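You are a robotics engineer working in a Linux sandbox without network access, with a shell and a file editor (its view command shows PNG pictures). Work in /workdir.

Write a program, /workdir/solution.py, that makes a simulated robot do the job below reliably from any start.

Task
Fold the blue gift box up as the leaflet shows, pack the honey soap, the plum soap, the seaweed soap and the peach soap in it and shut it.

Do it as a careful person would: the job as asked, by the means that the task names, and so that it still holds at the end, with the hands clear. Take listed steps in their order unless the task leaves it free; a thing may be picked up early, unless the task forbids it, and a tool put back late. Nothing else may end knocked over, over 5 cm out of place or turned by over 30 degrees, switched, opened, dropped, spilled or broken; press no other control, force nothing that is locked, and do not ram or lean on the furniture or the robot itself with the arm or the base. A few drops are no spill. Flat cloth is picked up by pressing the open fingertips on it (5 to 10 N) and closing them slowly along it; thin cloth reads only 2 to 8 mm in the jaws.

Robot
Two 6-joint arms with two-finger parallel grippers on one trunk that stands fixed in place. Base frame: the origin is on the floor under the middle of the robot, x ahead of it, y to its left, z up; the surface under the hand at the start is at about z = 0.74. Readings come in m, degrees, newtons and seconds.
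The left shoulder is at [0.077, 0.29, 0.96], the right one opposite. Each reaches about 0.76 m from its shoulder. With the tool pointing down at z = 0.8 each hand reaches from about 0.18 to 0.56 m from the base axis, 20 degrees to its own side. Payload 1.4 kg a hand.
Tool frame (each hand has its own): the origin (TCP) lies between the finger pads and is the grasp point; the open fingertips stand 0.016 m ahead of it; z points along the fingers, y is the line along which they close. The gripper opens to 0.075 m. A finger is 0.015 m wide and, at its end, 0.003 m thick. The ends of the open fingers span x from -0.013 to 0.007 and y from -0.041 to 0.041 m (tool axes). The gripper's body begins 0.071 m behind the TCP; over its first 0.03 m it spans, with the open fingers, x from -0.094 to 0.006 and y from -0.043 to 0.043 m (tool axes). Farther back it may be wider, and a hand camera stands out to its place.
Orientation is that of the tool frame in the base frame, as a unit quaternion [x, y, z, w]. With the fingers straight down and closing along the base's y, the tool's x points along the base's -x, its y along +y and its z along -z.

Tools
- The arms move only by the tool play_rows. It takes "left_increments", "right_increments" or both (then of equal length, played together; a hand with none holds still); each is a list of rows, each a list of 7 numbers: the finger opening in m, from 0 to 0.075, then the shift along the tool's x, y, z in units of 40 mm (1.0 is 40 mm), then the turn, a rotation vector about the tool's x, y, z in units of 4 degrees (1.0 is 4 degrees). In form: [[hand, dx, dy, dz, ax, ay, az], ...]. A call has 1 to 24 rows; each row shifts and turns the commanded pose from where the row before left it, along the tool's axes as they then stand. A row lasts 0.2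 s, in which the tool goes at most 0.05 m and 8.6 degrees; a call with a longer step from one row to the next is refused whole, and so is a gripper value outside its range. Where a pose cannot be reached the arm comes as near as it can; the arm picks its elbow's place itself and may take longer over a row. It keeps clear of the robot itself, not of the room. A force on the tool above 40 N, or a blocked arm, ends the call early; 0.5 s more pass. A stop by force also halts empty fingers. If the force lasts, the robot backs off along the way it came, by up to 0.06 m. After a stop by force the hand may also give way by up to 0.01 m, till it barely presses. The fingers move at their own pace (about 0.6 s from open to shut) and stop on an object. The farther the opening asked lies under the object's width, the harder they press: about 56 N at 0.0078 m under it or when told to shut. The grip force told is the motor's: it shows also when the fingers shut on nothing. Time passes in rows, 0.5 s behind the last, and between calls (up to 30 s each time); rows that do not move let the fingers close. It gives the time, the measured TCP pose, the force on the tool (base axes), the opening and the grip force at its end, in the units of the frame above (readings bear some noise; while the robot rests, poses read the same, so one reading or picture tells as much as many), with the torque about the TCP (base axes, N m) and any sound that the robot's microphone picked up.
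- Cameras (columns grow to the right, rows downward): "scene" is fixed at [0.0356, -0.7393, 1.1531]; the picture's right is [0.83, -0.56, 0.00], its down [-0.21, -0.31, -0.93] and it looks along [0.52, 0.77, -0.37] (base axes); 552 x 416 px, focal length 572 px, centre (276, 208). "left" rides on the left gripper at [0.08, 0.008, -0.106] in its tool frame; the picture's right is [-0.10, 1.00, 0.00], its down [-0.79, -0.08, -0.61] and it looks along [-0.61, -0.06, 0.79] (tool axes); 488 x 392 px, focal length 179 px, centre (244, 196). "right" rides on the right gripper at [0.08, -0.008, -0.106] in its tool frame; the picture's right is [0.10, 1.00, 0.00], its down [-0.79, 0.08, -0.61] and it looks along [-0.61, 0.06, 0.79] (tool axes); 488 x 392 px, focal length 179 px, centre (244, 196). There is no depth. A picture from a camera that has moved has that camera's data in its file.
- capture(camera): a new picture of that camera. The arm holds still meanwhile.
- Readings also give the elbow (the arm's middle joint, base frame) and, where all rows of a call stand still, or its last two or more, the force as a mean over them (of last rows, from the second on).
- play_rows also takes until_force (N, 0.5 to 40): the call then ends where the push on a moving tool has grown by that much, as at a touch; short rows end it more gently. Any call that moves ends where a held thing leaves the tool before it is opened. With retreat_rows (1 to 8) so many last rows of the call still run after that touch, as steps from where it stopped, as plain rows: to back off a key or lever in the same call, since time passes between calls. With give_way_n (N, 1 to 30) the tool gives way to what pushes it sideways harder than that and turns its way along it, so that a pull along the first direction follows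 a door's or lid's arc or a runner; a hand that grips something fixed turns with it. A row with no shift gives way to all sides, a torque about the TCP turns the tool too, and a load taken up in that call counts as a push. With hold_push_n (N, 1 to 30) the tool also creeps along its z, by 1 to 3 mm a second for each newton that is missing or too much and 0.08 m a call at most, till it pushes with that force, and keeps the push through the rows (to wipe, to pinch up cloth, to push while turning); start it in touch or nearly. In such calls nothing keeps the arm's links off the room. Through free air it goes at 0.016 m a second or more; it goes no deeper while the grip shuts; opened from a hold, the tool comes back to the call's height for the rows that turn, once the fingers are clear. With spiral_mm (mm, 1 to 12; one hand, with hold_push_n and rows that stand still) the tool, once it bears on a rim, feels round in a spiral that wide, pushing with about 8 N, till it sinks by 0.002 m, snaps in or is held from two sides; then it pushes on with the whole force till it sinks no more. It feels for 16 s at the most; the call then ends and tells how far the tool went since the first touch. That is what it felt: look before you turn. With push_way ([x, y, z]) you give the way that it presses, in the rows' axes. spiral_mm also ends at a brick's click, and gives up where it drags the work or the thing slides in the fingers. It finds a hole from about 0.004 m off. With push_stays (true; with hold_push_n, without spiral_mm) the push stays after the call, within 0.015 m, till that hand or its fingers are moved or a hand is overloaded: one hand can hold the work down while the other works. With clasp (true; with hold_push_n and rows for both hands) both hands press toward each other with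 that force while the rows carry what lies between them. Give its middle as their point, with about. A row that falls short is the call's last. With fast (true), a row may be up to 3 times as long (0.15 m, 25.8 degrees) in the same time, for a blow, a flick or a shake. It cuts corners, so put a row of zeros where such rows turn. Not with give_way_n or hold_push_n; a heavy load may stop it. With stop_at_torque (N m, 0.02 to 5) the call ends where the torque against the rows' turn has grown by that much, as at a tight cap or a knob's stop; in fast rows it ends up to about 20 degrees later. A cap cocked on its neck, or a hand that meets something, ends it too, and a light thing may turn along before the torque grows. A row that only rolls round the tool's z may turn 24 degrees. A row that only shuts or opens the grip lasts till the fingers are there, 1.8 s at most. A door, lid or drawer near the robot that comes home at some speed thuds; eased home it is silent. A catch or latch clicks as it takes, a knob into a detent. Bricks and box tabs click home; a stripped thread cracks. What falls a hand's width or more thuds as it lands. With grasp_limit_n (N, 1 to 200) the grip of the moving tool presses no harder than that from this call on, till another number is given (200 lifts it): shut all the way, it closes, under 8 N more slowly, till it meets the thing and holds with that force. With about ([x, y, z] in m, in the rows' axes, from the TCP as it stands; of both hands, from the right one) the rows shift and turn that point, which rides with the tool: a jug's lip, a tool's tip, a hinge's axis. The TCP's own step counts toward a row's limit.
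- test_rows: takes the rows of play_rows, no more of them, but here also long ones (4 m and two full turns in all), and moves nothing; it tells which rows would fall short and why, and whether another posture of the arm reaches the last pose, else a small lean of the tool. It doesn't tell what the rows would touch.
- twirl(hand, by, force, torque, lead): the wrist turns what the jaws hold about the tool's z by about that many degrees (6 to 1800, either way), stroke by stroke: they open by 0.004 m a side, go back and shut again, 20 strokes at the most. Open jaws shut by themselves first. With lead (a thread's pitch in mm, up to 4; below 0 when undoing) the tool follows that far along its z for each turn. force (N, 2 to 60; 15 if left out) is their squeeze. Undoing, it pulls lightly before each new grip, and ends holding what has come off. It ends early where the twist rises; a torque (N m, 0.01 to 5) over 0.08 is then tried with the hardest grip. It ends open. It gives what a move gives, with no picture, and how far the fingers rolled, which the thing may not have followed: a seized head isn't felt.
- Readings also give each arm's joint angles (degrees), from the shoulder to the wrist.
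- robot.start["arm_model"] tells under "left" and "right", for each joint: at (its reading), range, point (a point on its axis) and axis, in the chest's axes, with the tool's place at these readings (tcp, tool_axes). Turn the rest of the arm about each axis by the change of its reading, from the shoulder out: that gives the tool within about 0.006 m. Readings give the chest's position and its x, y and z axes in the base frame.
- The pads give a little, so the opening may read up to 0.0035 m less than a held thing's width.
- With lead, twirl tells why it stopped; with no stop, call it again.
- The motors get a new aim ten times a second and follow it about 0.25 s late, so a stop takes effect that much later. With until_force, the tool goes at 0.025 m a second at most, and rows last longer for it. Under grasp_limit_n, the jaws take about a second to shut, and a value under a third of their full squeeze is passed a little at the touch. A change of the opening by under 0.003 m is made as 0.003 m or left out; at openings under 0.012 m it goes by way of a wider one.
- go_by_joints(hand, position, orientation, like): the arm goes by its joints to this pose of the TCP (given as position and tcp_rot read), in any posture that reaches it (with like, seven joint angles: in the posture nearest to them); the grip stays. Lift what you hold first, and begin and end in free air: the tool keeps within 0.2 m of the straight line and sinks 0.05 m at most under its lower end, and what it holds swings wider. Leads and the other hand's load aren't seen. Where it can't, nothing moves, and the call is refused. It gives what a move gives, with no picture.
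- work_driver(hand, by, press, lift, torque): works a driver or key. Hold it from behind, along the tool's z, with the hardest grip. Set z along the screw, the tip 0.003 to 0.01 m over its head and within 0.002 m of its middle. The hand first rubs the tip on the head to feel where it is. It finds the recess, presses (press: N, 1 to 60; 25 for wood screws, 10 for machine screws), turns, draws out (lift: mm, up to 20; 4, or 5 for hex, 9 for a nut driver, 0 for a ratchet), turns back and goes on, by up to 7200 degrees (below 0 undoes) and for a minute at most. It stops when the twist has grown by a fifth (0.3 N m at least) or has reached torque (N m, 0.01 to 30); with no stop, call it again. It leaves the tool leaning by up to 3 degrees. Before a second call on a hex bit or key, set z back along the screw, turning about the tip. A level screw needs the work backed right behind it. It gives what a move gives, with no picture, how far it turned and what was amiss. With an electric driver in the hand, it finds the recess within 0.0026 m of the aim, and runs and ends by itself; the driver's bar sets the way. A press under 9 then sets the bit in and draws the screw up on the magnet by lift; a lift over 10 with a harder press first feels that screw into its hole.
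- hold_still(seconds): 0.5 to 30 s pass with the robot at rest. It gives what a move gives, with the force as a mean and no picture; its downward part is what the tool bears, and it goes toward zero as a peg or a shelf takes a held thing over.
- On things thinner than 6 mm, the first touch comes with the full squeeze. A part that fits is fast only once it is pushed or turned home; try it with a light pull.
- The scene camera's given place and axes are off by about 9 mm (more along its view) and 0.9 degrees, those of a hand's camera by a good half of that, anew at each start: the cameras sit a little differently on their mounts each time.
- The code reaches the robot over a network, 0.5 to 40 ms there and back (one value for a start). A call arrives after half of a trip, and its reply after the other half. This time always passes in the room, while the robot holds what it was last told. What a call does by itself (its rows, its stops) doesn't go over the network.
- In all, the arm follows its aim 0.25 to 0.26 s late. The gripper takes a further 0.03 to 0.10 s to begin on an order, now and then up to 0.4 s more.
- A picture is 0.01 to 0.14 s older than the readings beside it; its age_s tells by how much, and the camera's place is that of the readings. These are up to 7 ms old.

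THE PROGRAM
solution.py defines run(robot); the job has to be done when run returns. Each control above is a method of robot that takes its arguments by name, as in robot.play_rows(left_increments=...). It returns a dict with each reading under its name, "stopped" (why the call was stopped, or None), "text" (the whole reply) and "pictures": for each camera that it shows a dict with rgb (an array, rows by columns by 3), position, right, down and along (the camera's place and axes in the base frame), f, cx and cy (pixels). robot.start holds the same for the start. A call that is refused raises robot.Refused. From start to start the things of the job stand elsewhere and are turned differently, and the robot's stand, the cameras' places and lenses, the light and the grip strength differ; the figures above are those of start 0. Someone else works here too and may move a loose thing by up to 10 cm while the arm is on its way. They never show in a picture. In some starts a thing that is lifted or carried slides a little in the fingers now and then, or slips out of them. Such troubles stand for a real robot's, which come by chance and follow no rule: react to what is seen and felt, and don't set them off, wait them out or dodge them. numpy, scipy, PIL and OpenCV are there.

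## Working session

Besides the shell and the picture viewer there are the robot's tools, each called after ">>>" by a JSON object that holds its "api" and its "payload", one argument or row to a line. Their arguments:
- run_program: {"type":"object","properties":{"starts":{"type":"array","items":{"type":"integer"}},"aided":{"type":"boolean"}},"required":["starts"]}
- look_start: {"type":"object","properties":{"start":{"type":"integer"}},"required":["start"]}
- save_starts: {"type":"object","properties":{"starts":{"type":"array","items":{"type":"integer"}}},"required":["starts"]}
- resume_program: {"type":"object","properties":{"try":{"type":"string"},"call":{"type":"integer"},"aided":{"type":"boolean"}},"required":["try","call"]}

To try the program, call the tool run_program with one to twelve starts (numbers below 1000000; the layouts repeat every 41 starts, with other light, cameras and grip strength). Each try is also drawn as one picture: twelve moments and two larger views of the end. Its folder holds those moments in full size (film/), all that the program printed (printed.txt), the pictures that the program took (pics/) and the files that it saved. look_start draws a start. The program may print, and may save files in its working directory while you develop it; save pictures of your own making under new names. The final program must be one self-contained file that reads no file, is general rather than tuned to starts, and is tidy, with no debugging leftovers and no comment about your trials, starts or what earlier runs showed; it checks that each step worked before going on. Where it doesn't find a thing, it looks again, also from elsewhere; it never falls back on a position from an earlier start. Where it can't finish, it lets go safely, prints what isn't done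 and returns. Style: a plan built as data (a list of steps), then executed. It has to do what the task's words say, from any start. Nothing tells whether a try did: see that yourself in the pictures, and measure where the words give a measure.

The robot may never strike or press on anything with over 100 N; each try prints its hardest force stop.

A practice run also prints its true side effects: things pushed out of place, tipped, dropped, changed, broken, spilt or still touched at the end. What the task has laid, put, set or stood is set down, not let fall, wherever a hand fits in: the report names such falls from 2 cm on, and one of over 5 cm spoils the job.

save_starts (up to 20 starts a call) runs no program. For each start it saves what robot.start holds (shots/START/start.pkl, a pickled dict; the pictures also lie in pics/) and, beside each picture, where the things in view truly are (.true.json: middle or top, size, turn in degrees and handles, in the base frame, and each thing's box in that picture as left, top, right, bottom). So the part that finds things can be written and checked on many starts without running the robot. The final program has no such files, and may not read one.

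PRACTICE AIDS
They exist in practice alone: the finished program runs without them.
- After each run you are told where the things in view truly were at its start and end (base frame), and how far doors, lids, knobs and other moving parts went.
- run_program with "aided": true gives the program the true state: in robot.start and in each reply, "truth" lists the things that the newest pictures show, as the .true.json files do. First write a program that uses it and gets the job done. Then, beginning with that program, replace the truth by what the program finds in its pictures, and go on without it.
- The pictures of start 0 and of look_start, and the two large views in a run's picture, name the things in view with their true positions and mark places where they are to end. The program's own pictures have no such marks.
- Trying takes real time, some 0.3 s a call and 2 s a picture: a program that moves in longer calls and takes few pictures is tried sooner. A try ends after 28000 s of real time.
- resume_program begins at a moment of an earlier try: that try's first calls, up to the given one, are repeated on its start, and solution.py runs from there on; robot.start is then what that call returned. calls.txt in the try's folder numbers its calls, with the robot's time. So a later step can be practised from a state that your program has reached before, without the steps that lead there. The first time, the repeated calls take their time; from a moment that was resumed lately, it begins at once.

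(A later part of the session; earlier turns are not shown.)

```bash
cd /workdir && sed -n 420,972p dev/steps.py
```

```text
    press(job, 'left', (-0.01, 0.06), lean(38, 5, 30))
    job.move(hand, [hold(0, 0.05, y, z) for y, z in ((0.2, 0.07), (0.185, 0.012), (0.17, 0.005))])
    job.move(hand, [hold(0, 0.05, 0.125, 0.004)] + [hold(0, grip) for grip in (0.05, 0.04, 0.03, 0.02, 0.01)], step=0.012)
    job.pinch(hand, hold(), 30)
    job.move(hand, [hold(angle) for angle in (*range(10, 71, 10), 55, 40, 26)], turn=6)
    job.move(hand, [hold(26, 0.025)] * 3 + [hold(26, 0.025, 0.165, 0.06)])
    park(job, hand)
    job.look({'back': (24, 0, 50), 'lid': (0, -15, 30), 'right wing': (30, 0, 90)})
    job.expect('back', 14, 45)


def hold_base(job):
    press(job, 'left', (-0.03, 0.07), lean(30, 20, 90), 20)


def pinch_front(job):
    """Pressing the raised back wall down tips the front up. It is taken there and bent, so that it stays ajar."""
    hand, tilt, R = 'right', job.sight['back'], lean(22, 12, 10)
    out, pitch = (np.interp(job.sight.box[0], (0.335, 0.38), ends) for ends in ((35, 20), (24, 38)))

    def hold(tilt, angle, grip, back=0.0, down=0):
        crease = vec(DEPTH - 2 * DEPTH * cos(tilt), 0.066, 2 * DEPTH * sin(tilt))
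        p = crease + (0.04 + back) * vec(-cos(angle), 0, sin(angle))
        return job.way(hand, p, lean(out, min(pitch, 90 - angle), 90), grip, vec(0, 0, 0), -down * UP)

    if job.sight['front'] > 28:
        return hold_base(job)
    back_off(job, 'left', 0.05)
    job.move('left', [job.way('left', (0.1, 0.05, 0.1), R), job.way('left', (0.125, 0.03, 0.07), R)])
    job.move('left', [swing(job, 'left', vec(DEPTH, 0.03, 0), -FORWARD, a, 0.075, R) for a in (tilt + 11, 15, 2)]
             + [job.way('left', (0.131, 0.03, CARD), R, push=-14 * UP)], step=0.008)
    job.move(hand, [job.way(hand, (-0.06, 0.15, 0.15), lean(out, 15, 70), 0.07), hold(tilt, 62, 0.07, 0.055),
                    hold(tilt, 52, 0.07, 0.02), hold(tilt, 52, 0.07)], step=0.02)
    job.pinch(hand, hold(tilt, 52, 0), 60)
    back_off(job, 'left', 0.05, 0.08)
    job.move(hand, [hold(tilt / 2, 70, 0), hold(0, 92, 0, down=3), hold(0, 55, 0, down=3)], step=0.008, turn=5)
    job.look({'front': (55,), 'back': (tilt, 0, 50), 'lid': (job.sight['lid'],)}, moved=0.015)
    hold_base(job)
    now = job.rig.way[hand].but(grip=0.03)
    job.move(hand, [now] * 3 + [hold(0, 60, 0.03, 0.07), job.way(hand, (-0.02, 0.2, 0.13), lean(25, 10, 65))])
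    job.look({'front': (45, 0, 90)}, moved=0.005)
    job.expect('front', 28, 70)


def fold_back(job):
    hand = 'right'

    def arc(points, force, step=0.012):
        job.move(hand, [swing(job, hand, vec(DEPTH, 0.072, 0), -FORWARD, a, r, lean(50, np.interp(a, (10, 70), (5, -6))), 0, force)
                        for a, r in points], step=step)

    job.move(hand, [job.way(hand, p, lean(50, 5)) for p in ((0.11, 0.2, 0.09), (0.135, 0.17, 0.015), (0.135, 0.13, 0.012))])
    arc(((20, 0.08), (40, 0.078), (60, 0.076), (80, 0.07), (95, 0.06), (110, 0.052), (122, 0.048), (135, 0.046)), 3)
    arc([(a, 0.05) for a in (120, 108)], 0)
    bear(job, 'left', 2)
    arc([(a, 0.055) for a in range(95, 49, -15)], 0)
    job.move(hand, job.way(hand, (0.1, 0.2, 0.07), lean(50, 0)))
    back_off(job, 'left', 0.06, 0.03)
    park(job, *HANDS)
    job.look({'back': (70, 20, 100), 'lid': (-8, -15, 50), 'front': (job.sight['front'], 20, 90), 'right wing': (job.sight['right wing'], 0, 90)})
    job.expect('back', 50, 95)


def fold_front(job):
    hand, crease = 'right', vec(-DEPTH, 0.05, 0)

    def edge(a):
        return job.way(hand, crease + 0.06 * vec(-cos(a), 0, sin(a)) + vec(-0.003, 0, -0.014), lean(27, 13, 90), push=1.5 * FORWARD)

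    def face(a, force=0):
        return swing(job, hand, crease, FORWARD, a, 0.048, lean(27, np.interp(a, (90, 130), (13, 8)), 90), 0, force)

    park(job, hand)
    press(job, 'left', (0.04, 0.064), lean(33, 5, 90), 20)
    job.move(hand, [job.way(hand, p, lean(27, 13, 90)) for p in ((-0.11, 0.1, 0.1), (-0.128, 0.05, 0.07), (-0.125, 0.05, 0.018))])
    job.move(hand, [edge(a) for a in (35, 55, 70)] + [face(a, 3) for a in (85, 100, 115, 130)] + [face(145, 6), face(160, 14)], step=0.012)
    job.move(hand, face(172, 24), step=0.012)
    job.move(hand, [face(a) for a in (150, 130, 115)], step=0.012, newton=5)
    bear(job, 'left', 3)
    job.move(hand, [face(a) for a in range(100, 69, -15)], step=0.012)
    job.move(hand, [job.way(hand, p, lean(27, 13, 90)) for p in ((-0.085, 0.05, 0.05), (-0.1, 0.09, 0.09))])
    back_off(job, 'left', 0.04, 0.07)
    park(job, *HANDS)
    job.look({'front': (90, 40, 120), 'left front ear': (-39, -70, 20), 'right front ear': (-39, -70, 20), 'back': (job.sight['back'],)})
    job.expect('front', 78, 105)


def wall_axes(wall, angle):
    """A long wall's crease, the way up it, and its inward normal."""
    s = 1 if wall == 'back' else -1
    return s * DEPTH * FORWARD, s * cos(angle) * FORWARD + sin(angle) * UP, -s * sin(angle) * FORWARD + cos(angle) * UP


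def on_front(job, hand, angle, grip=0.0, back=0.0, force=0):
    crease, up, _ = wall_axes('front', angle)
    R = lean(42, 90 - angle, 90)
    return job.way(hand, crease - 0.054 * INWARD + 0.044 * up - back * R[:, 2], R, grip, vec(0, 0, 0), -force * up)


def hold_front(job, hand, force=8):
    angle = job.sight['front']
    job.move(hand, [on_front(job, hand, angle, 0.035, back) for back in (0.09, 0.05)])
    job.move(hand, on_front(job, hand, angle, 0.035), step=0.012)
    job.pinch(hand, on_front(job, hand, angle), 15)
    job.move(hand, on_front(job, hand, angle, force=force))


def release(job, hand):
    now = job.rig.way[hand].but(push=(0, 0, 0))
    job.move(hand, [now] + [now.but(grip=0.025)] * 2, newton=6)
    back_off(job, hand, 0.06, 0.02)
    park(job, hand)
    job.look()


EAR_LEANS = {'front': ((30, 90, 170), (32, 32, 30), (23, 10, -6), (90, 90, 90)),
             'back': ((0, 60, 120, 170), (51, 48, 30, 28), (-3, 17, 25, 30), (0, 10, 30, 35))}


def fold_ear(job, hand, wall):
    holder, ear = OTHER[hand], '%s %s ear' % (hand, wall)
    rest, (knots, *turns) = job.sight[wall], EAR_LEANS[wall]

    def slant(a):
        return np.interp(a, (-30, -8), (89, 77)) if wall == 'front' else np.interp(a, (100, 176), (rest, 42))

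    def at(a, force=0):
        crease, up, normal = wall_axes(wall, slant(a))
        crease = crease - 0.0935 * INWARD + np.interp(a, (-50, 0), (0.034, 0.026)) * up
        radius = 0.031 / cos(a) if a < 30 else 0.036
        return swing(job, hand, crease, INWARD, a, radius, lean(*(np.interp(a, knots, t) for t in turns)), 0, force, normal=normal)

    first = -58 if wall == 'front' else -27
    start = at(first)
    above = 0.055 * UP if wall == 'front' else -0.05 * start.R[:, 2]
    job.move(hand, [start.but(above + 0.02 * UP), start.but(above), start])
    sweep = [a for a in (-45, -30, -19, -8, *range(15, 136, 20)) if a > first]
    ways = {hand: [at(a, 1) for a in sweep]}
    if wall == 'front':
        ways[holder] = [on_front(job, holder, slant(a), force=8) for a in sweep]
    job.rig.move(ways, step=0.01)
    job.move(hand, [at(a, 1.4) for a in (150, 165, 176)], step=0.01)
    job.move(hand, [at(a) for a in range(150, 74, -15)], step=0.015)
    back_off(job, hand, 0.06, 0.05)
    if wall == 'front':
        job.move(holder, on_front(job, holder, 90, force=8), turn=5)
    park(job, hand)
    job.look({wall: (89,) if wall == 'front' else (min(rest, 50), 20, 90), 'lid': (job.sight['lid'],), ear: (90, -60, 130)})
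    job.expect(ear, 72, 125)


def lid_hinge(wall):
    return vec(DEPTH + WALL * cos(wall), 0, WALL * sin(wall))


def hold_ear(job, hand):
    """Takes a back ear and draws the back wall upright by it."""
    rest = job.sight['back']

    def at(wall, grip=0.0, back=0.0, push=(0, 0, 0), out=0):
        crease, up, normal = wall_axes('back', wall)
        R = lean(out, wall - rest - 3 + 250 * back)
        return job.way(hand, crease - 0.0935 * INWARD + 0.04 * up + 0.034 * normal - back * R[:, 2], R, grip, vec(0, 0, 0), push)

    job.move(hand, [at(rest, 0.035, back) for back in (0.08, 0.045)])
    job.move(hand, at(rest, 0.035), step=0.012)
    job.pinch(hand, at(rest), 45)
    job.move(hand, [at(a, push=(-1, 0, -2)) for a in np.linspace(rest, 92, 6)] + [at(92, push=(-1, 0, -13), out=-3)], step=0.008, turn=5)
    job.look({'back': (90, 40, 110), 'lid': (job.sight['lid'],), hand + ' back ear': (90,)})
    job.expect('back', 82, 102)


def flatten_wing(job, hand):
    rest, wing = job.sight['back'] + job.sight['lid'], hand + ' wing'

    def at(a, lid, force=0):
        slope, normal = vec(cos(lid), 0, sin(lid)), vec(-sin(lid), 0, cos(lid))
        R = lean(np.interp(a, (-50, 0), (42, 35)), np.interp(a, (-50, 0), (35, 25)), 60)
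        return swing(job, hand, lid_hinge(90) - 0.0878 * INWARD + 0.064 * slope, INWARD, a, 0.032, R, 0, -force, normal=normal)

    start = at(job.sight[wing] + 45, rest)
    job.move(hand, [start.but(-0.05 * start.R[:, 2] + 0.02 * UP), start])
    job.move(hand, [at(job.sight[wing], rest), at(0, rest - 8, 0.5), at(-25, rest - 16, 0.5), at(-48, rest - 24, 0.5)], step=0.01)
    job.move(hand, [at(-20, rest - 12), at(20, rest)], step=0.015)
    park(job, hand)
    job.look({'lid': (job.sight['lid'], -15, 40), wing: (-15, -50, 70)})
    job.expect(wing, -50, 8)


def roll_side(job, hand):
    """Lifts a side wall from below, and curls its inner wall over the ears with the opening fingers."""
    crease, R = vec(-0.012, WIDTH, 0), lean(52, 10)

    def jaws(fold, part=1.0):
        low, pitch, x = (np.interp(fold, (50, 120), v) for v in ((0.044, 0.026), (25, 36), (-0.012, 0.005)))
        y, z = 0.004 + 0.042 * sin(fold), 0.062 + 0.042 * cos(fold) - low
        grip = part * math.hypot(y, z)
        return job.way(hand, (x, WIDTH + 0.002, low), lean(math.degrees(math.atan2(z, y)), pitch), grip,
                       vec(0.002, grip / 2, 0.016), np.interp(fold, (70, 112), (1, 3)) * INWARD - np.interp(fold, (50, 90), (0, 2)) * UP)

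    job.move(hand, [job.way(hand, (-0.012, y, z), R) for y, z in ((0.2, 0.12), (0.24, 0.09), (0.24, 0.02), (0.235, 0.009))], step=0.02)
    job.move(hand, [job.way(hand, (-0.012, y, 0.008), R, push=1.5 * INWARD) for y in (0.19, 0.15)]
             + [swing(job, hand, crease, INWARD, a, 0.044, lean(np.interp(a, (20, 80), (52, 70)), 10 + a / 6), 0, 1.3)
                for a in (15, 35, 55, 75, 86)], step=0.012)
    job.move(hand, [jaws(28, part) for part in np.linspace(0.1, 1, 8)], squeeze=45)
    job.move(hand, [jaws(a) for a in range(32, 113, 4)])
    job.look({hand + ' outer': (88,), hand + ' top': (17,), hand + ' inner': (108,)}, moved=0.005)


def on_ridge(job, hand, out, force, grip, gap=0.003, lift=0.0):
    """The palm on a side wall's ridge, that far from the outer finger."""
    return job.way(hand, (-0.026, WIDTH - 0.0025, 0.064 + lift), rx(-out) @ lean(0, 47), grip, vec(0.007, grip / 2 - gap, -0.06),
                   force * (sin(max(out, 0) / 2) * INWARD - UP))


def meet_ridge(job, hand):
    """Sets the palm on the curled wall's ridge, while the outer finger keeps the wall upright."""
    above, on = (on_ridge(job, hand, 24, force, 0.044, 0.026, lift) for force, lift in ((0, 0.006), (5, 0)))
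    job.move(hand, [above.but(push=sideways(job, hand, -3.5)), on], step=0.005, turn=4)
    if job.rig.opening(hand) > 0.048:
        raise Trouble('the %s wall has sprung open' % hand)


def seat_side(job, hand):
    """Bears on the wall's ridge, closes the wall, and eases its foot over the slots till the tabs click."""
    def palm(*args):
        return on_ridge(job, hand, *args)

    job.rig.clicks = 0
    job.move(hand, [palm(24 - k, 22, min(0.044, 0.049 - 0.0025 * k), 0.026) for k in range(7)], squeeze=25)
    job.move(hand, [palm(18, 0, 0.034, 0.026, 0.004), palm(8, 0, 0.024, 0.011, 0.005), palm(0, 0, 0.013, 0.006, 0.005)]
             + [palm(0, 0, 0, 0, 0.005)] * 4, newton=5, turn=4)
    if not 0.004 < job.rig.opening(hand) < 0.02:
        raise Trouble('the %s wall is not doubled between the fingers' % hand)
    for force in (23, 26, 20, 28, 23, 28):
        job.move(hand, [palm(0, 3, 0.012), palm(0, force, 0.012)])
        for out in (-6, -10, -14, -9, -4, 2):
            job.move(hand, palm(out, force, 0.012), turn=0.5)
            if job.rig.clicks >= 2:
                job.move(hand, [palm(out, 3, 0.012), palm(0, 3, 0.012)], newton=5, turn=4)
                for fold in ('outer', 'top', 'inner', 'front ear', 'back ear'):
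                    job.sight[hand + ' ' + fold] = 90
                return
        job.move(hand, [palm(0, 0, 0.012, 0.003, 0.003)] + [palm(0, 0, 0, 0, 0.003)] * 3, newton=5)
    raise Trouble('the %s wall did not click' % hand)


def straddle_side(job, hand):
    way = on_ridge(job, hand, 0, 0, 0.025, 0.0125, 0.003)
    job.move(hand, way.but(0.02 * UP - 0.08 * way.R[:, 2]))
    job.move(hand, way, step=0.012)


def hold_side(job, hand):
    job.move(hand, [on_ridge(job, hand, 0, force, 0, 0) for force in (3, 3, 3, 12)], squeeze=20, newton=5)


# Packing
def find_soap(job, name):
    """Looks along both sides till the soap shows. Returns the hand for it, where the soaps lie there and the views."""
    hands = HANDS if list(SOAPS).index(name) % 2 == 0 else HANDS[::-1]
    for places in (BESIDE, ELSEWHERE):
        for hand in hands:
            soaps, views = look_for_soaps(job, hand, places)
            if name in soaps:
                return 'left' if soaps[name][1] > 0 else 'right', soaps, views
    raise Trouble('the %s soap is not to be seen' % name)


def in_box(job, soap):
    return soap is not None and (abs(job.local(vec(*soap[:2], BOARD))[:2]) < (DEPTH, WIDTH)).all()


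def pack(job, name):
    for _ in range(7):
        hand, soaps, views = find_soap(job, name)
        if in_box(job, soaps[name]):
            return job.slots.remove(min(job.slots, key=lambda y: abs(y - job.local(vec(*soaps[name][:2], BOARD))[1])))
        slot = (max if hand == 'left' else min)(job.slots)
        puts = [job.way(hand, (0.001, slot * SIDE[hand], CARD + 0.004), lean(out, 0, 90), at=PAD) for out in (5, 15, 25, -5, -15)]
        if best_grip(job, hand, name, soaps, puts)[0] < 4:
            set_aside(job, hand, name, soaps, views, needed_ground(job, False))
        elif (put := pick(job, hand, name, soaps, views, puts)) and stow(job, hand, name, put, vec(0.001, slot, CARD + 0.009)):
            return job.slots.remove(slot)
    raise Trouble('the %s soap could not be packed' % name)


def stow(job, hand, name, put, goal):
    """Carries a soap over the box's side, sees how it sits in the fingers and sets its middle down at goal. Tells whether it is in."""
    gates = [job.way(hand, (x, y, 0.09), lean(10, 0, 75), at=PAD) for x, y in ((-0.01, 0.25), (-0.015, 0.12))]
    job.move(hand, [*gates, put.but(0.075 * UP)], step=0.025)
    if not holds_soap(job, hand):
        job.move(hand, gates[::-1])
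        return False
    view = job.look(moved=0.005)[CAMERAS.index(hand)]
    origin, axes = job.sight.pose()
    p, R = job.rig.pose(hand)[:2]

    def held(x):
        return p + R @ (x[0], 0, x[1]), R @ ry(x[2]) @ put.R.T @ axes

    _, quality, x = SoapFinder([view], name).refine(held, PAD[[0, 2, 1]] - (0, 0.005, 0), (0.003, 0.003, 6))
    middle = vec(x[0], 0, x[1]) if quality > 0.3 else PAD - (0, 0, 0.005)
    lower(job, hand, Way(origin + axes @ goal, axes @ ry(-4) @ axes.T @ put.R, at=middle))
    job.move(hand, job.way(hand, (-0.005, 0.02, 0.1), lean(12, 3, 90), 0.064))
    view = job.view(hand)
    job.move(hand, [gate.but(grip=0.064) for gate in gates[::-1]])
    return in_box(job, SoapFinder([view], name).lying(BOARD + CARD))


def lower(job, hand, put):
    """Sets a soap into the row. Where it lands on a neighbour, it feels for the gap and edges that one aside."""
    follow(job, hand, [put.but(0.05 * UP), put.but(0.024 * UP)])
    aim = job.rig.way[hand].but(-0.024 * UP)
    for by in (0, -0.006, 0.006, -0.011):
        beside = aim.but(sideways(job, hand, by))
        job.move(hand, [beside.but(0.024 * UP), beside])
        if (job.rig.point(hand) - put.p)[2] < 0.01:
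            break
        job.move(hand, beside.but(0.024 * UP))
    set_down(job, hand, aim, 0.064)


# Shutting
def square_up(job):
    """Slides the box by its front wall to where both hands reach the tuck."""
    hand, goal = 'left', WORKPLACE + 0.003 * FORWARD
    for _ in range(3):
        origin, axes = job.sight.pose()
        if abs(wrap(job.sight.box[2])) < 3.5 and np.linalg.norm(origin - goal) < 0.015:
            return
        hold_front(job, hand, 0)
        now = job.rig.way[hand]
        follow(job, hand, [now.but(p=goal + axes.T @ (now.p - origin), R=axes.T @ now.R)] * 2, step=0.006, turn=2)
        job.sight.box[:3] = *goal[:2], 0
        release(job, hand)


def lid_axes(lid):
    """The lid's crease, the way up the lid and its inward normal."""
    return vec(DEPTH, 0, WALL), vec(-sin(lid), 0, cos(lid)), vec(-cos(lid), 0, -sin(lid))


def on_tuck(job, hand, lid, tuck, grip=0.0, back=0.0, force=0):
    crease, up, _ = lid_axes(lid)
    along = lid_axes(lid + tuck)[1]
    z, x = cos(32) * INWARD - sin(32) * along, -sin(32) * INWARD - cos(32) * along
    p = crease + 0.11 * up + 0.017 * along - 0.066 * INWARD + back * -INWARD
    return job.way(hand, p, np.array([x, np.cross(z, x), z]).T, grip, push=-force * up)


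def hold_tuck(job, hand):
    """Takes the tuck from the side and bears down along the lid, so that the box stays where it is."""
    park(job, *HANDS)
    job.look({'lid': (job.sight['lid'], -15, 40), 'tuck': (job.sight['tuck'],)})
    lid = max(job.sight['lid'] + 3, -9)
    tuck = min(job.sight['tuck'], 72 - lid)
    grip = np.interp(tuck, (10, 45), (0.06, 0.03))
    job.move(hand, on_tuck(job, hand, lid, tuck, grip, 0.08))
    follow(job, hand, [on_tuck(job, hand, lid, tuck, grip, back) for back in (0.05, 0.025, 0)], most=0.02, step=0.015)
    job.pinch(hand, job.rig.way[hand], 40)
    job.move(hand, [on_tuck(job, hand, *angles, force=np.interp(angles[0], (10, 30), (5, 1))) for angles in np.linspace((lid, tuck), (-3, 0), 4)]
             + [on_tuck(job, hand, -3, 0, force=8)], turn=5)
    job.look({'lid': (-3, -15, 40), 'tuck': (0,)})


def fold_wing(job, hand):
    crease, up, normal = lid_axes(job.sight['lid'])

    def edge(a, radius):
        return radius * (sin(a) * normal - cos(a) * INWARD)

    def at(a, force=0, gap=0.0):
        reach = edge(a, 0.031) if a > 45 else edge(a, 0.046) - edge(45, 0.015)
        onto = edge(max(a, 45) + 90, 1)
        R = rz(-np.interp(a, (45, 110, 170), (45, 68, 55))) @ lean(0, np.interp(a, (45, 110), (58, 70)))
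        return job.way(hand, crease + 0.054 * up - 0.0878 * INWARD + reach - (0.004 + gap) * onto, R, push=force * onto)

    start = at(-14, gap=0.008)
    aside = start.but(sideways(job, hand, 0.035))
    job.move(hand, [aside.but(-0.06 * start.R[:, 2]), aside, start], step=0.02)
    job.move(hand, [at(a, 1.2 * (a > 0)) for a in (-5, 10, 25, 45, 60)] + [at(a, 1.6) for a in (80, 100, 120, 140)], step=0.01)
    job.move(hand, [at(160, 2.5), at(178, 4.5)], step=0.01)
    job.move(hand, [at(a) for a in (150, 125, 100, 75)] + [at(60, gap=0.02)], step=0.015)
    back_off(job, hand, 0.06, 0.02)
    job.look({'lid': (job.sight['lid'],), hand + ' wing': (89, -30, 100)})
    job.expect(hand + ' wing', 76, 125)


def off_tuck(job, hand, way):
    """The way off the tuck: the outer finger opens, so that the inner one passes clear of the wing's edge."""
    way = way.but(0.004 * SIDE[hand] * way.R[:, 1], push=(0, 0, 0), grip=0.014)
    return [way] * 3 + [way.but(sideways(job, hand, by) - 0.035 * way.R[:, 2]) for by in (0, 0.05)]


def free_tuck(job, hand):
    bear(job, hand, 0)
    job.move(hand, off_tuck(job, hand, job.rig.way[hand]), step=0.015)
    park(job, hand)


def fold_tuck(job, hand):
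    """Rolls the tuck over as far as the wrist goes."""
    def rolled(a):
        return [on_tuck(job, hand, -3, 40)] + off_tuck(job, hand, on_tuck(job, hand, -3, a))

    park(job, OTHER[hand])
    most = max((a for a in range(64, 91, 2) if job.rig.margin(hand, rolled(a)) > 2), default=64)
    job.move(hand, [on_tuck(job, hand, -3, a, force=5) for a in np.linspace(20, most, 4)] + [on_tuck(job, hand, -3, most, force=2)])
    job.look({'lid': (-3,), 'tuck': (most,)}, moved=0.005)
    job.expect('tuck', most - 15, most + 15)
    job.sight['tuck'] = most


WEDGE = 0.041


def astride(job, hand, lid, tuck=115, grip=WEDGE, down=0.0, press=0.0):
    """The front finger on the tuck, the rear finger behind the lid."""
    crease, up, normal = lid_axes(lid)
    _, along, inward = lid_axes(lid + tuck)
    p = crease + 0.11 * up + 0.037 * along - CARD * inward - 0.015 * INWARD
    return job.way(hand, p, lean(28, max(2, lid - 28), 90), grip, vec(0.007, -grip / 2, 0.018), press * normal - down * up)


def take_tuck(job, hand):
    lid, tuck = job.sight['lid'], job.sight['tuck']
    start = astride(job, hand, lid, tuck, 0.055)
    job.move(hand, [start.but(sideways(job, hand, 0.13) + 0.045 * UP), start.but(0.025 * UP)], squeeze=200)
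    follow(job, hand, [start.but(0.012 * UP), astride(job, hand, lid, tuck, 0.055, 2.4)], step=0.005)


WEDGING = [(-1, 89, 0.049, 2.3), (1, 99, 0.045, 2.5), (6, 107, WEDGE, 2.5), (14, 111, WEDGE, 2.5, 0.2), (22, 113, WEDGE, 2.5, 0.7),
           (28, 114, WEDGE, 2.4, 1.1), (33, 115, WEDGE, 1.9, 1.2), (40, 115, WEDGE, 1.2, 1.1)]


def wedge_lid(job, hand):
    """Folds the tuck on, till the jaws hold lid and tuck as a wedge that is sharp enough to pass the front wall."""
    follow(job, hand, [astride(job, hand, *stage) for stage in WEDGING], most=0.012, step=0.007)
    for narrower in (0.004, 0.008, None):
        job.look({'lid': (38, 15, 55), 'tuck': (112, 80, 135)}, moved=0.005)
        job.expect('lid', 26, 55)
        if job.sight['tuck'] > 107 or not narrower:
            break
        job.move(hand, [astride(job, hand, 40, grip=WEDGE - narrower, down=2, press=1)] * 2)
    job.expect('tuck', 107, 140)


def shut_lid(job, hand):
    """Leads the wedge into the box, lets it out of the jaws and presses the lid home with the rear finger."""
    def on_top(lid, pitch, grip, press=0.0, lift=0.0):
        crease, up, normal = lid_axes(lid)
        p = crease + 0.076 * up - CARD * normal - 0.015 * INWARD + lift * UP
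        return job.way(hand, p, lean(28, pitch, 90), grip, vec(0.002, grip / 2, 0.016), press * normal)

    for stage in ((48, 56), (63, 70)):
        ways = [astride(job, hand, lid, grip=job.rig.way[hand].grip, down=0.7, press=1) for lid in stage]
        follow(job, hand, ways, most=0.012, step=0.007)
        if (job.rig.point(hand) - ways[-1].p)[2] > 0.009:
            raise Trouble('the lid catches on the box')
    job.move(hand, [on_top(71, pitch, grip, 2) for pitch, grip in ((32, WEDGE), (22, 0.045), (12, 0.05), (8, 0.06))], step=0.005, turn=4)
    job.move(hand, [on_top(80, 8, 0.06, 2), on_top(90, 14, 0.06, 3), on_top(90, 14, 0.06, 5)], step=0.005)
    job.move(hand, [on_top(90, 14, 0.06), on_top(90, 14, 0.06, lift=0.08)], step=0.01)
    park(job, hand)
    job.look({'lid': (88, -12, 93), 'tuck': (90, 0, 121)}, enough=1)
    job.expect('lid', 81, 99)


# The plan
def let_go(job):
    """Frees the working hand, then the holding one, and takes both aside. A soap goes back to where it was taken."""
    for hand in sorted(HANDS, key=lambda hand: hand not in job.rig.working):
        try:
            if holds_soap(job, hand):
                now, take = job.rig.way[hand].but(push=(0, 0, 0)), job.taken[hand]
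                job.move(hand, [now.but((BOARD + 0.09 - now.p[2]) * UP), take.but(0.09 * UP, grip=0)])
                set_down(job, hand, take.but(grip=0), take.grip)
            bear(job, hand, 0)
            job.move(hand, [job.rig.way[hand].but(grip=OPEN if job.rig.opening(hand) > 0.004 else 0.02)] * 3)
            back_off(job, hand, 0.06, 0.03)
        except Trouble as trouble:
            print('While letting go, %s.' % trouble)
        try:
            now = job.rig.way[hand]
            job.move(hand, now.but(max(0, 0.1 - now.height()) * UP))
            park(job, hand)
        except Trouble as trouble:
            print('While going aside, %s.' % trouble)


def review(job, *folds):
    """Finds the box anew, and how these folds stand."""
    job.look({fold: (job.sight[fold], -60 if fold.endswith(('ear', 'wing')) else -12, 93 if fold == 'lid' else 121)
              for fold in folds}, moved=0.02, enough=1)


def side_wall(hand):
    return [hand + ' ' + part for part in ('outer', 'top', 'inner')]


# What to do, its actions, and the actions that come first when it has to be tried again.
Step = namedtuple('Step', 'name actions again')
PLAN = [
    Step('find the blank', [(survey,)], []),
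    Step('make room', [(make_room, 'left'), (make_room, 'right')], [(review,)]),
    Step('slide the blank into place', [(slide,)], [(review,)]),
    Step('lift the right inner wall', [(pry_side, 'right')], [(review, 'right inner'), (slide,)]),
    Step('lift the left inner wall', [(pry_side, 'left')], [(review, 'left inner'), (slide,)]),
    Step('lift the back wall', [(pry_wing,), (raise_back,)], [(review, 'back', 'lid', 'right wing')]),
    Step('lift the front wall', [(pinch_front,)], [(review, 'back', 'lid', 'front')]),
    Step('fold the back wall up', [(fold_back,)], [(review, 'back', 'lid', 'front'), (hold_base,)]),
    Step('fold the front wall up', [(slide, False), (fold_front,)], [(review, 'back', 'front', 'left front ear', 'right front ear')]),
    Step('fold the right front ear in', [(hold_front, 'left'), (fold_ear, 'right', 'front')], [(review, 'front', 'right front ear')]),
    Step('fold the right back ear in', [(fold_ear, 'right', 'back')], [(review, 'back', 'right back ear'), (hold_front, 'left')]),
    Step('fold the left front ear in', [(hold_front, 'right'), (release, 'left'), (fold_ear, 'left', 'front')],
         [(review, 'front', 'left front ear')]),
    Step('fold the left back ear in', [(fold_ear, 'left', 'back')], [(review, 'back', 'left back ear'), (hold_front, 'right')]),
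    Step('roll and lock the right wall',
         [(hold_ear, 'left'), (release, 'right'), (flatten_wing, 'right'), (roll_side, 'right'), (meet_ridge, 'right'), (seat_side, 'right')],
         [(review, 'back', 'lid', 'right wing', *side_wall('right')), (hold_front, 'right')]),
    Step('roll and lock the left wall',
         [(hold_side, 'right'), (release, 'left'), (roll_side, 'left'), (meet_ridge, 'left'), (release, 'right'), (seat_side, 'left')],
         [(review, 'lid', *side_wall('left')), (straddle_side, 'right')]),
    Step('let go of the box', [(release, 'left'), (square_up,)], [(review,)]),
    *(Step('pack the %s soap' % name, [(pack, name)], [(review,)]) for name in SOAPS),
    Step('fold the wings and the tuck, and shut the lid',
         [(square_up,), (hold_tuck, 'right'), (fold_wing, 'left'), (free_tuck, 'right'),
          (hold_tuck, 'left'), (fold_wing, 'right'), (fold_tuck, 'left'), (take_tuck, 'right'), (free_tuck, 'left'),
          (wedge_lid, 'right'), (shut_lid, 'right')],
         [(review, 'lid', 'tuck', 'left wing', 'right wing')]),
]


def carry_out(job, step):
    """Tries a step, up to four times. Tells whether it worked."""
    for actions in [step.actions] + [step.again + step.actions] * 3:
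        try:
            for action, *arguments in actions:
                action(job, *arguments)
            return True
        except Trouble as trouble:
            print('Trying to %s, %s.' % (step.name, trouble))
            let_go(job)
    return False


def run(robot):
    job = Job(robot)
    for done, step in enumerate(PLAN):
        if not carry_out(job, step):
            print('Not done: %s.' % '; '.join(step.name for step in PLAN[done:]))
            return
    print('The box is folded, packed and shut.')
```

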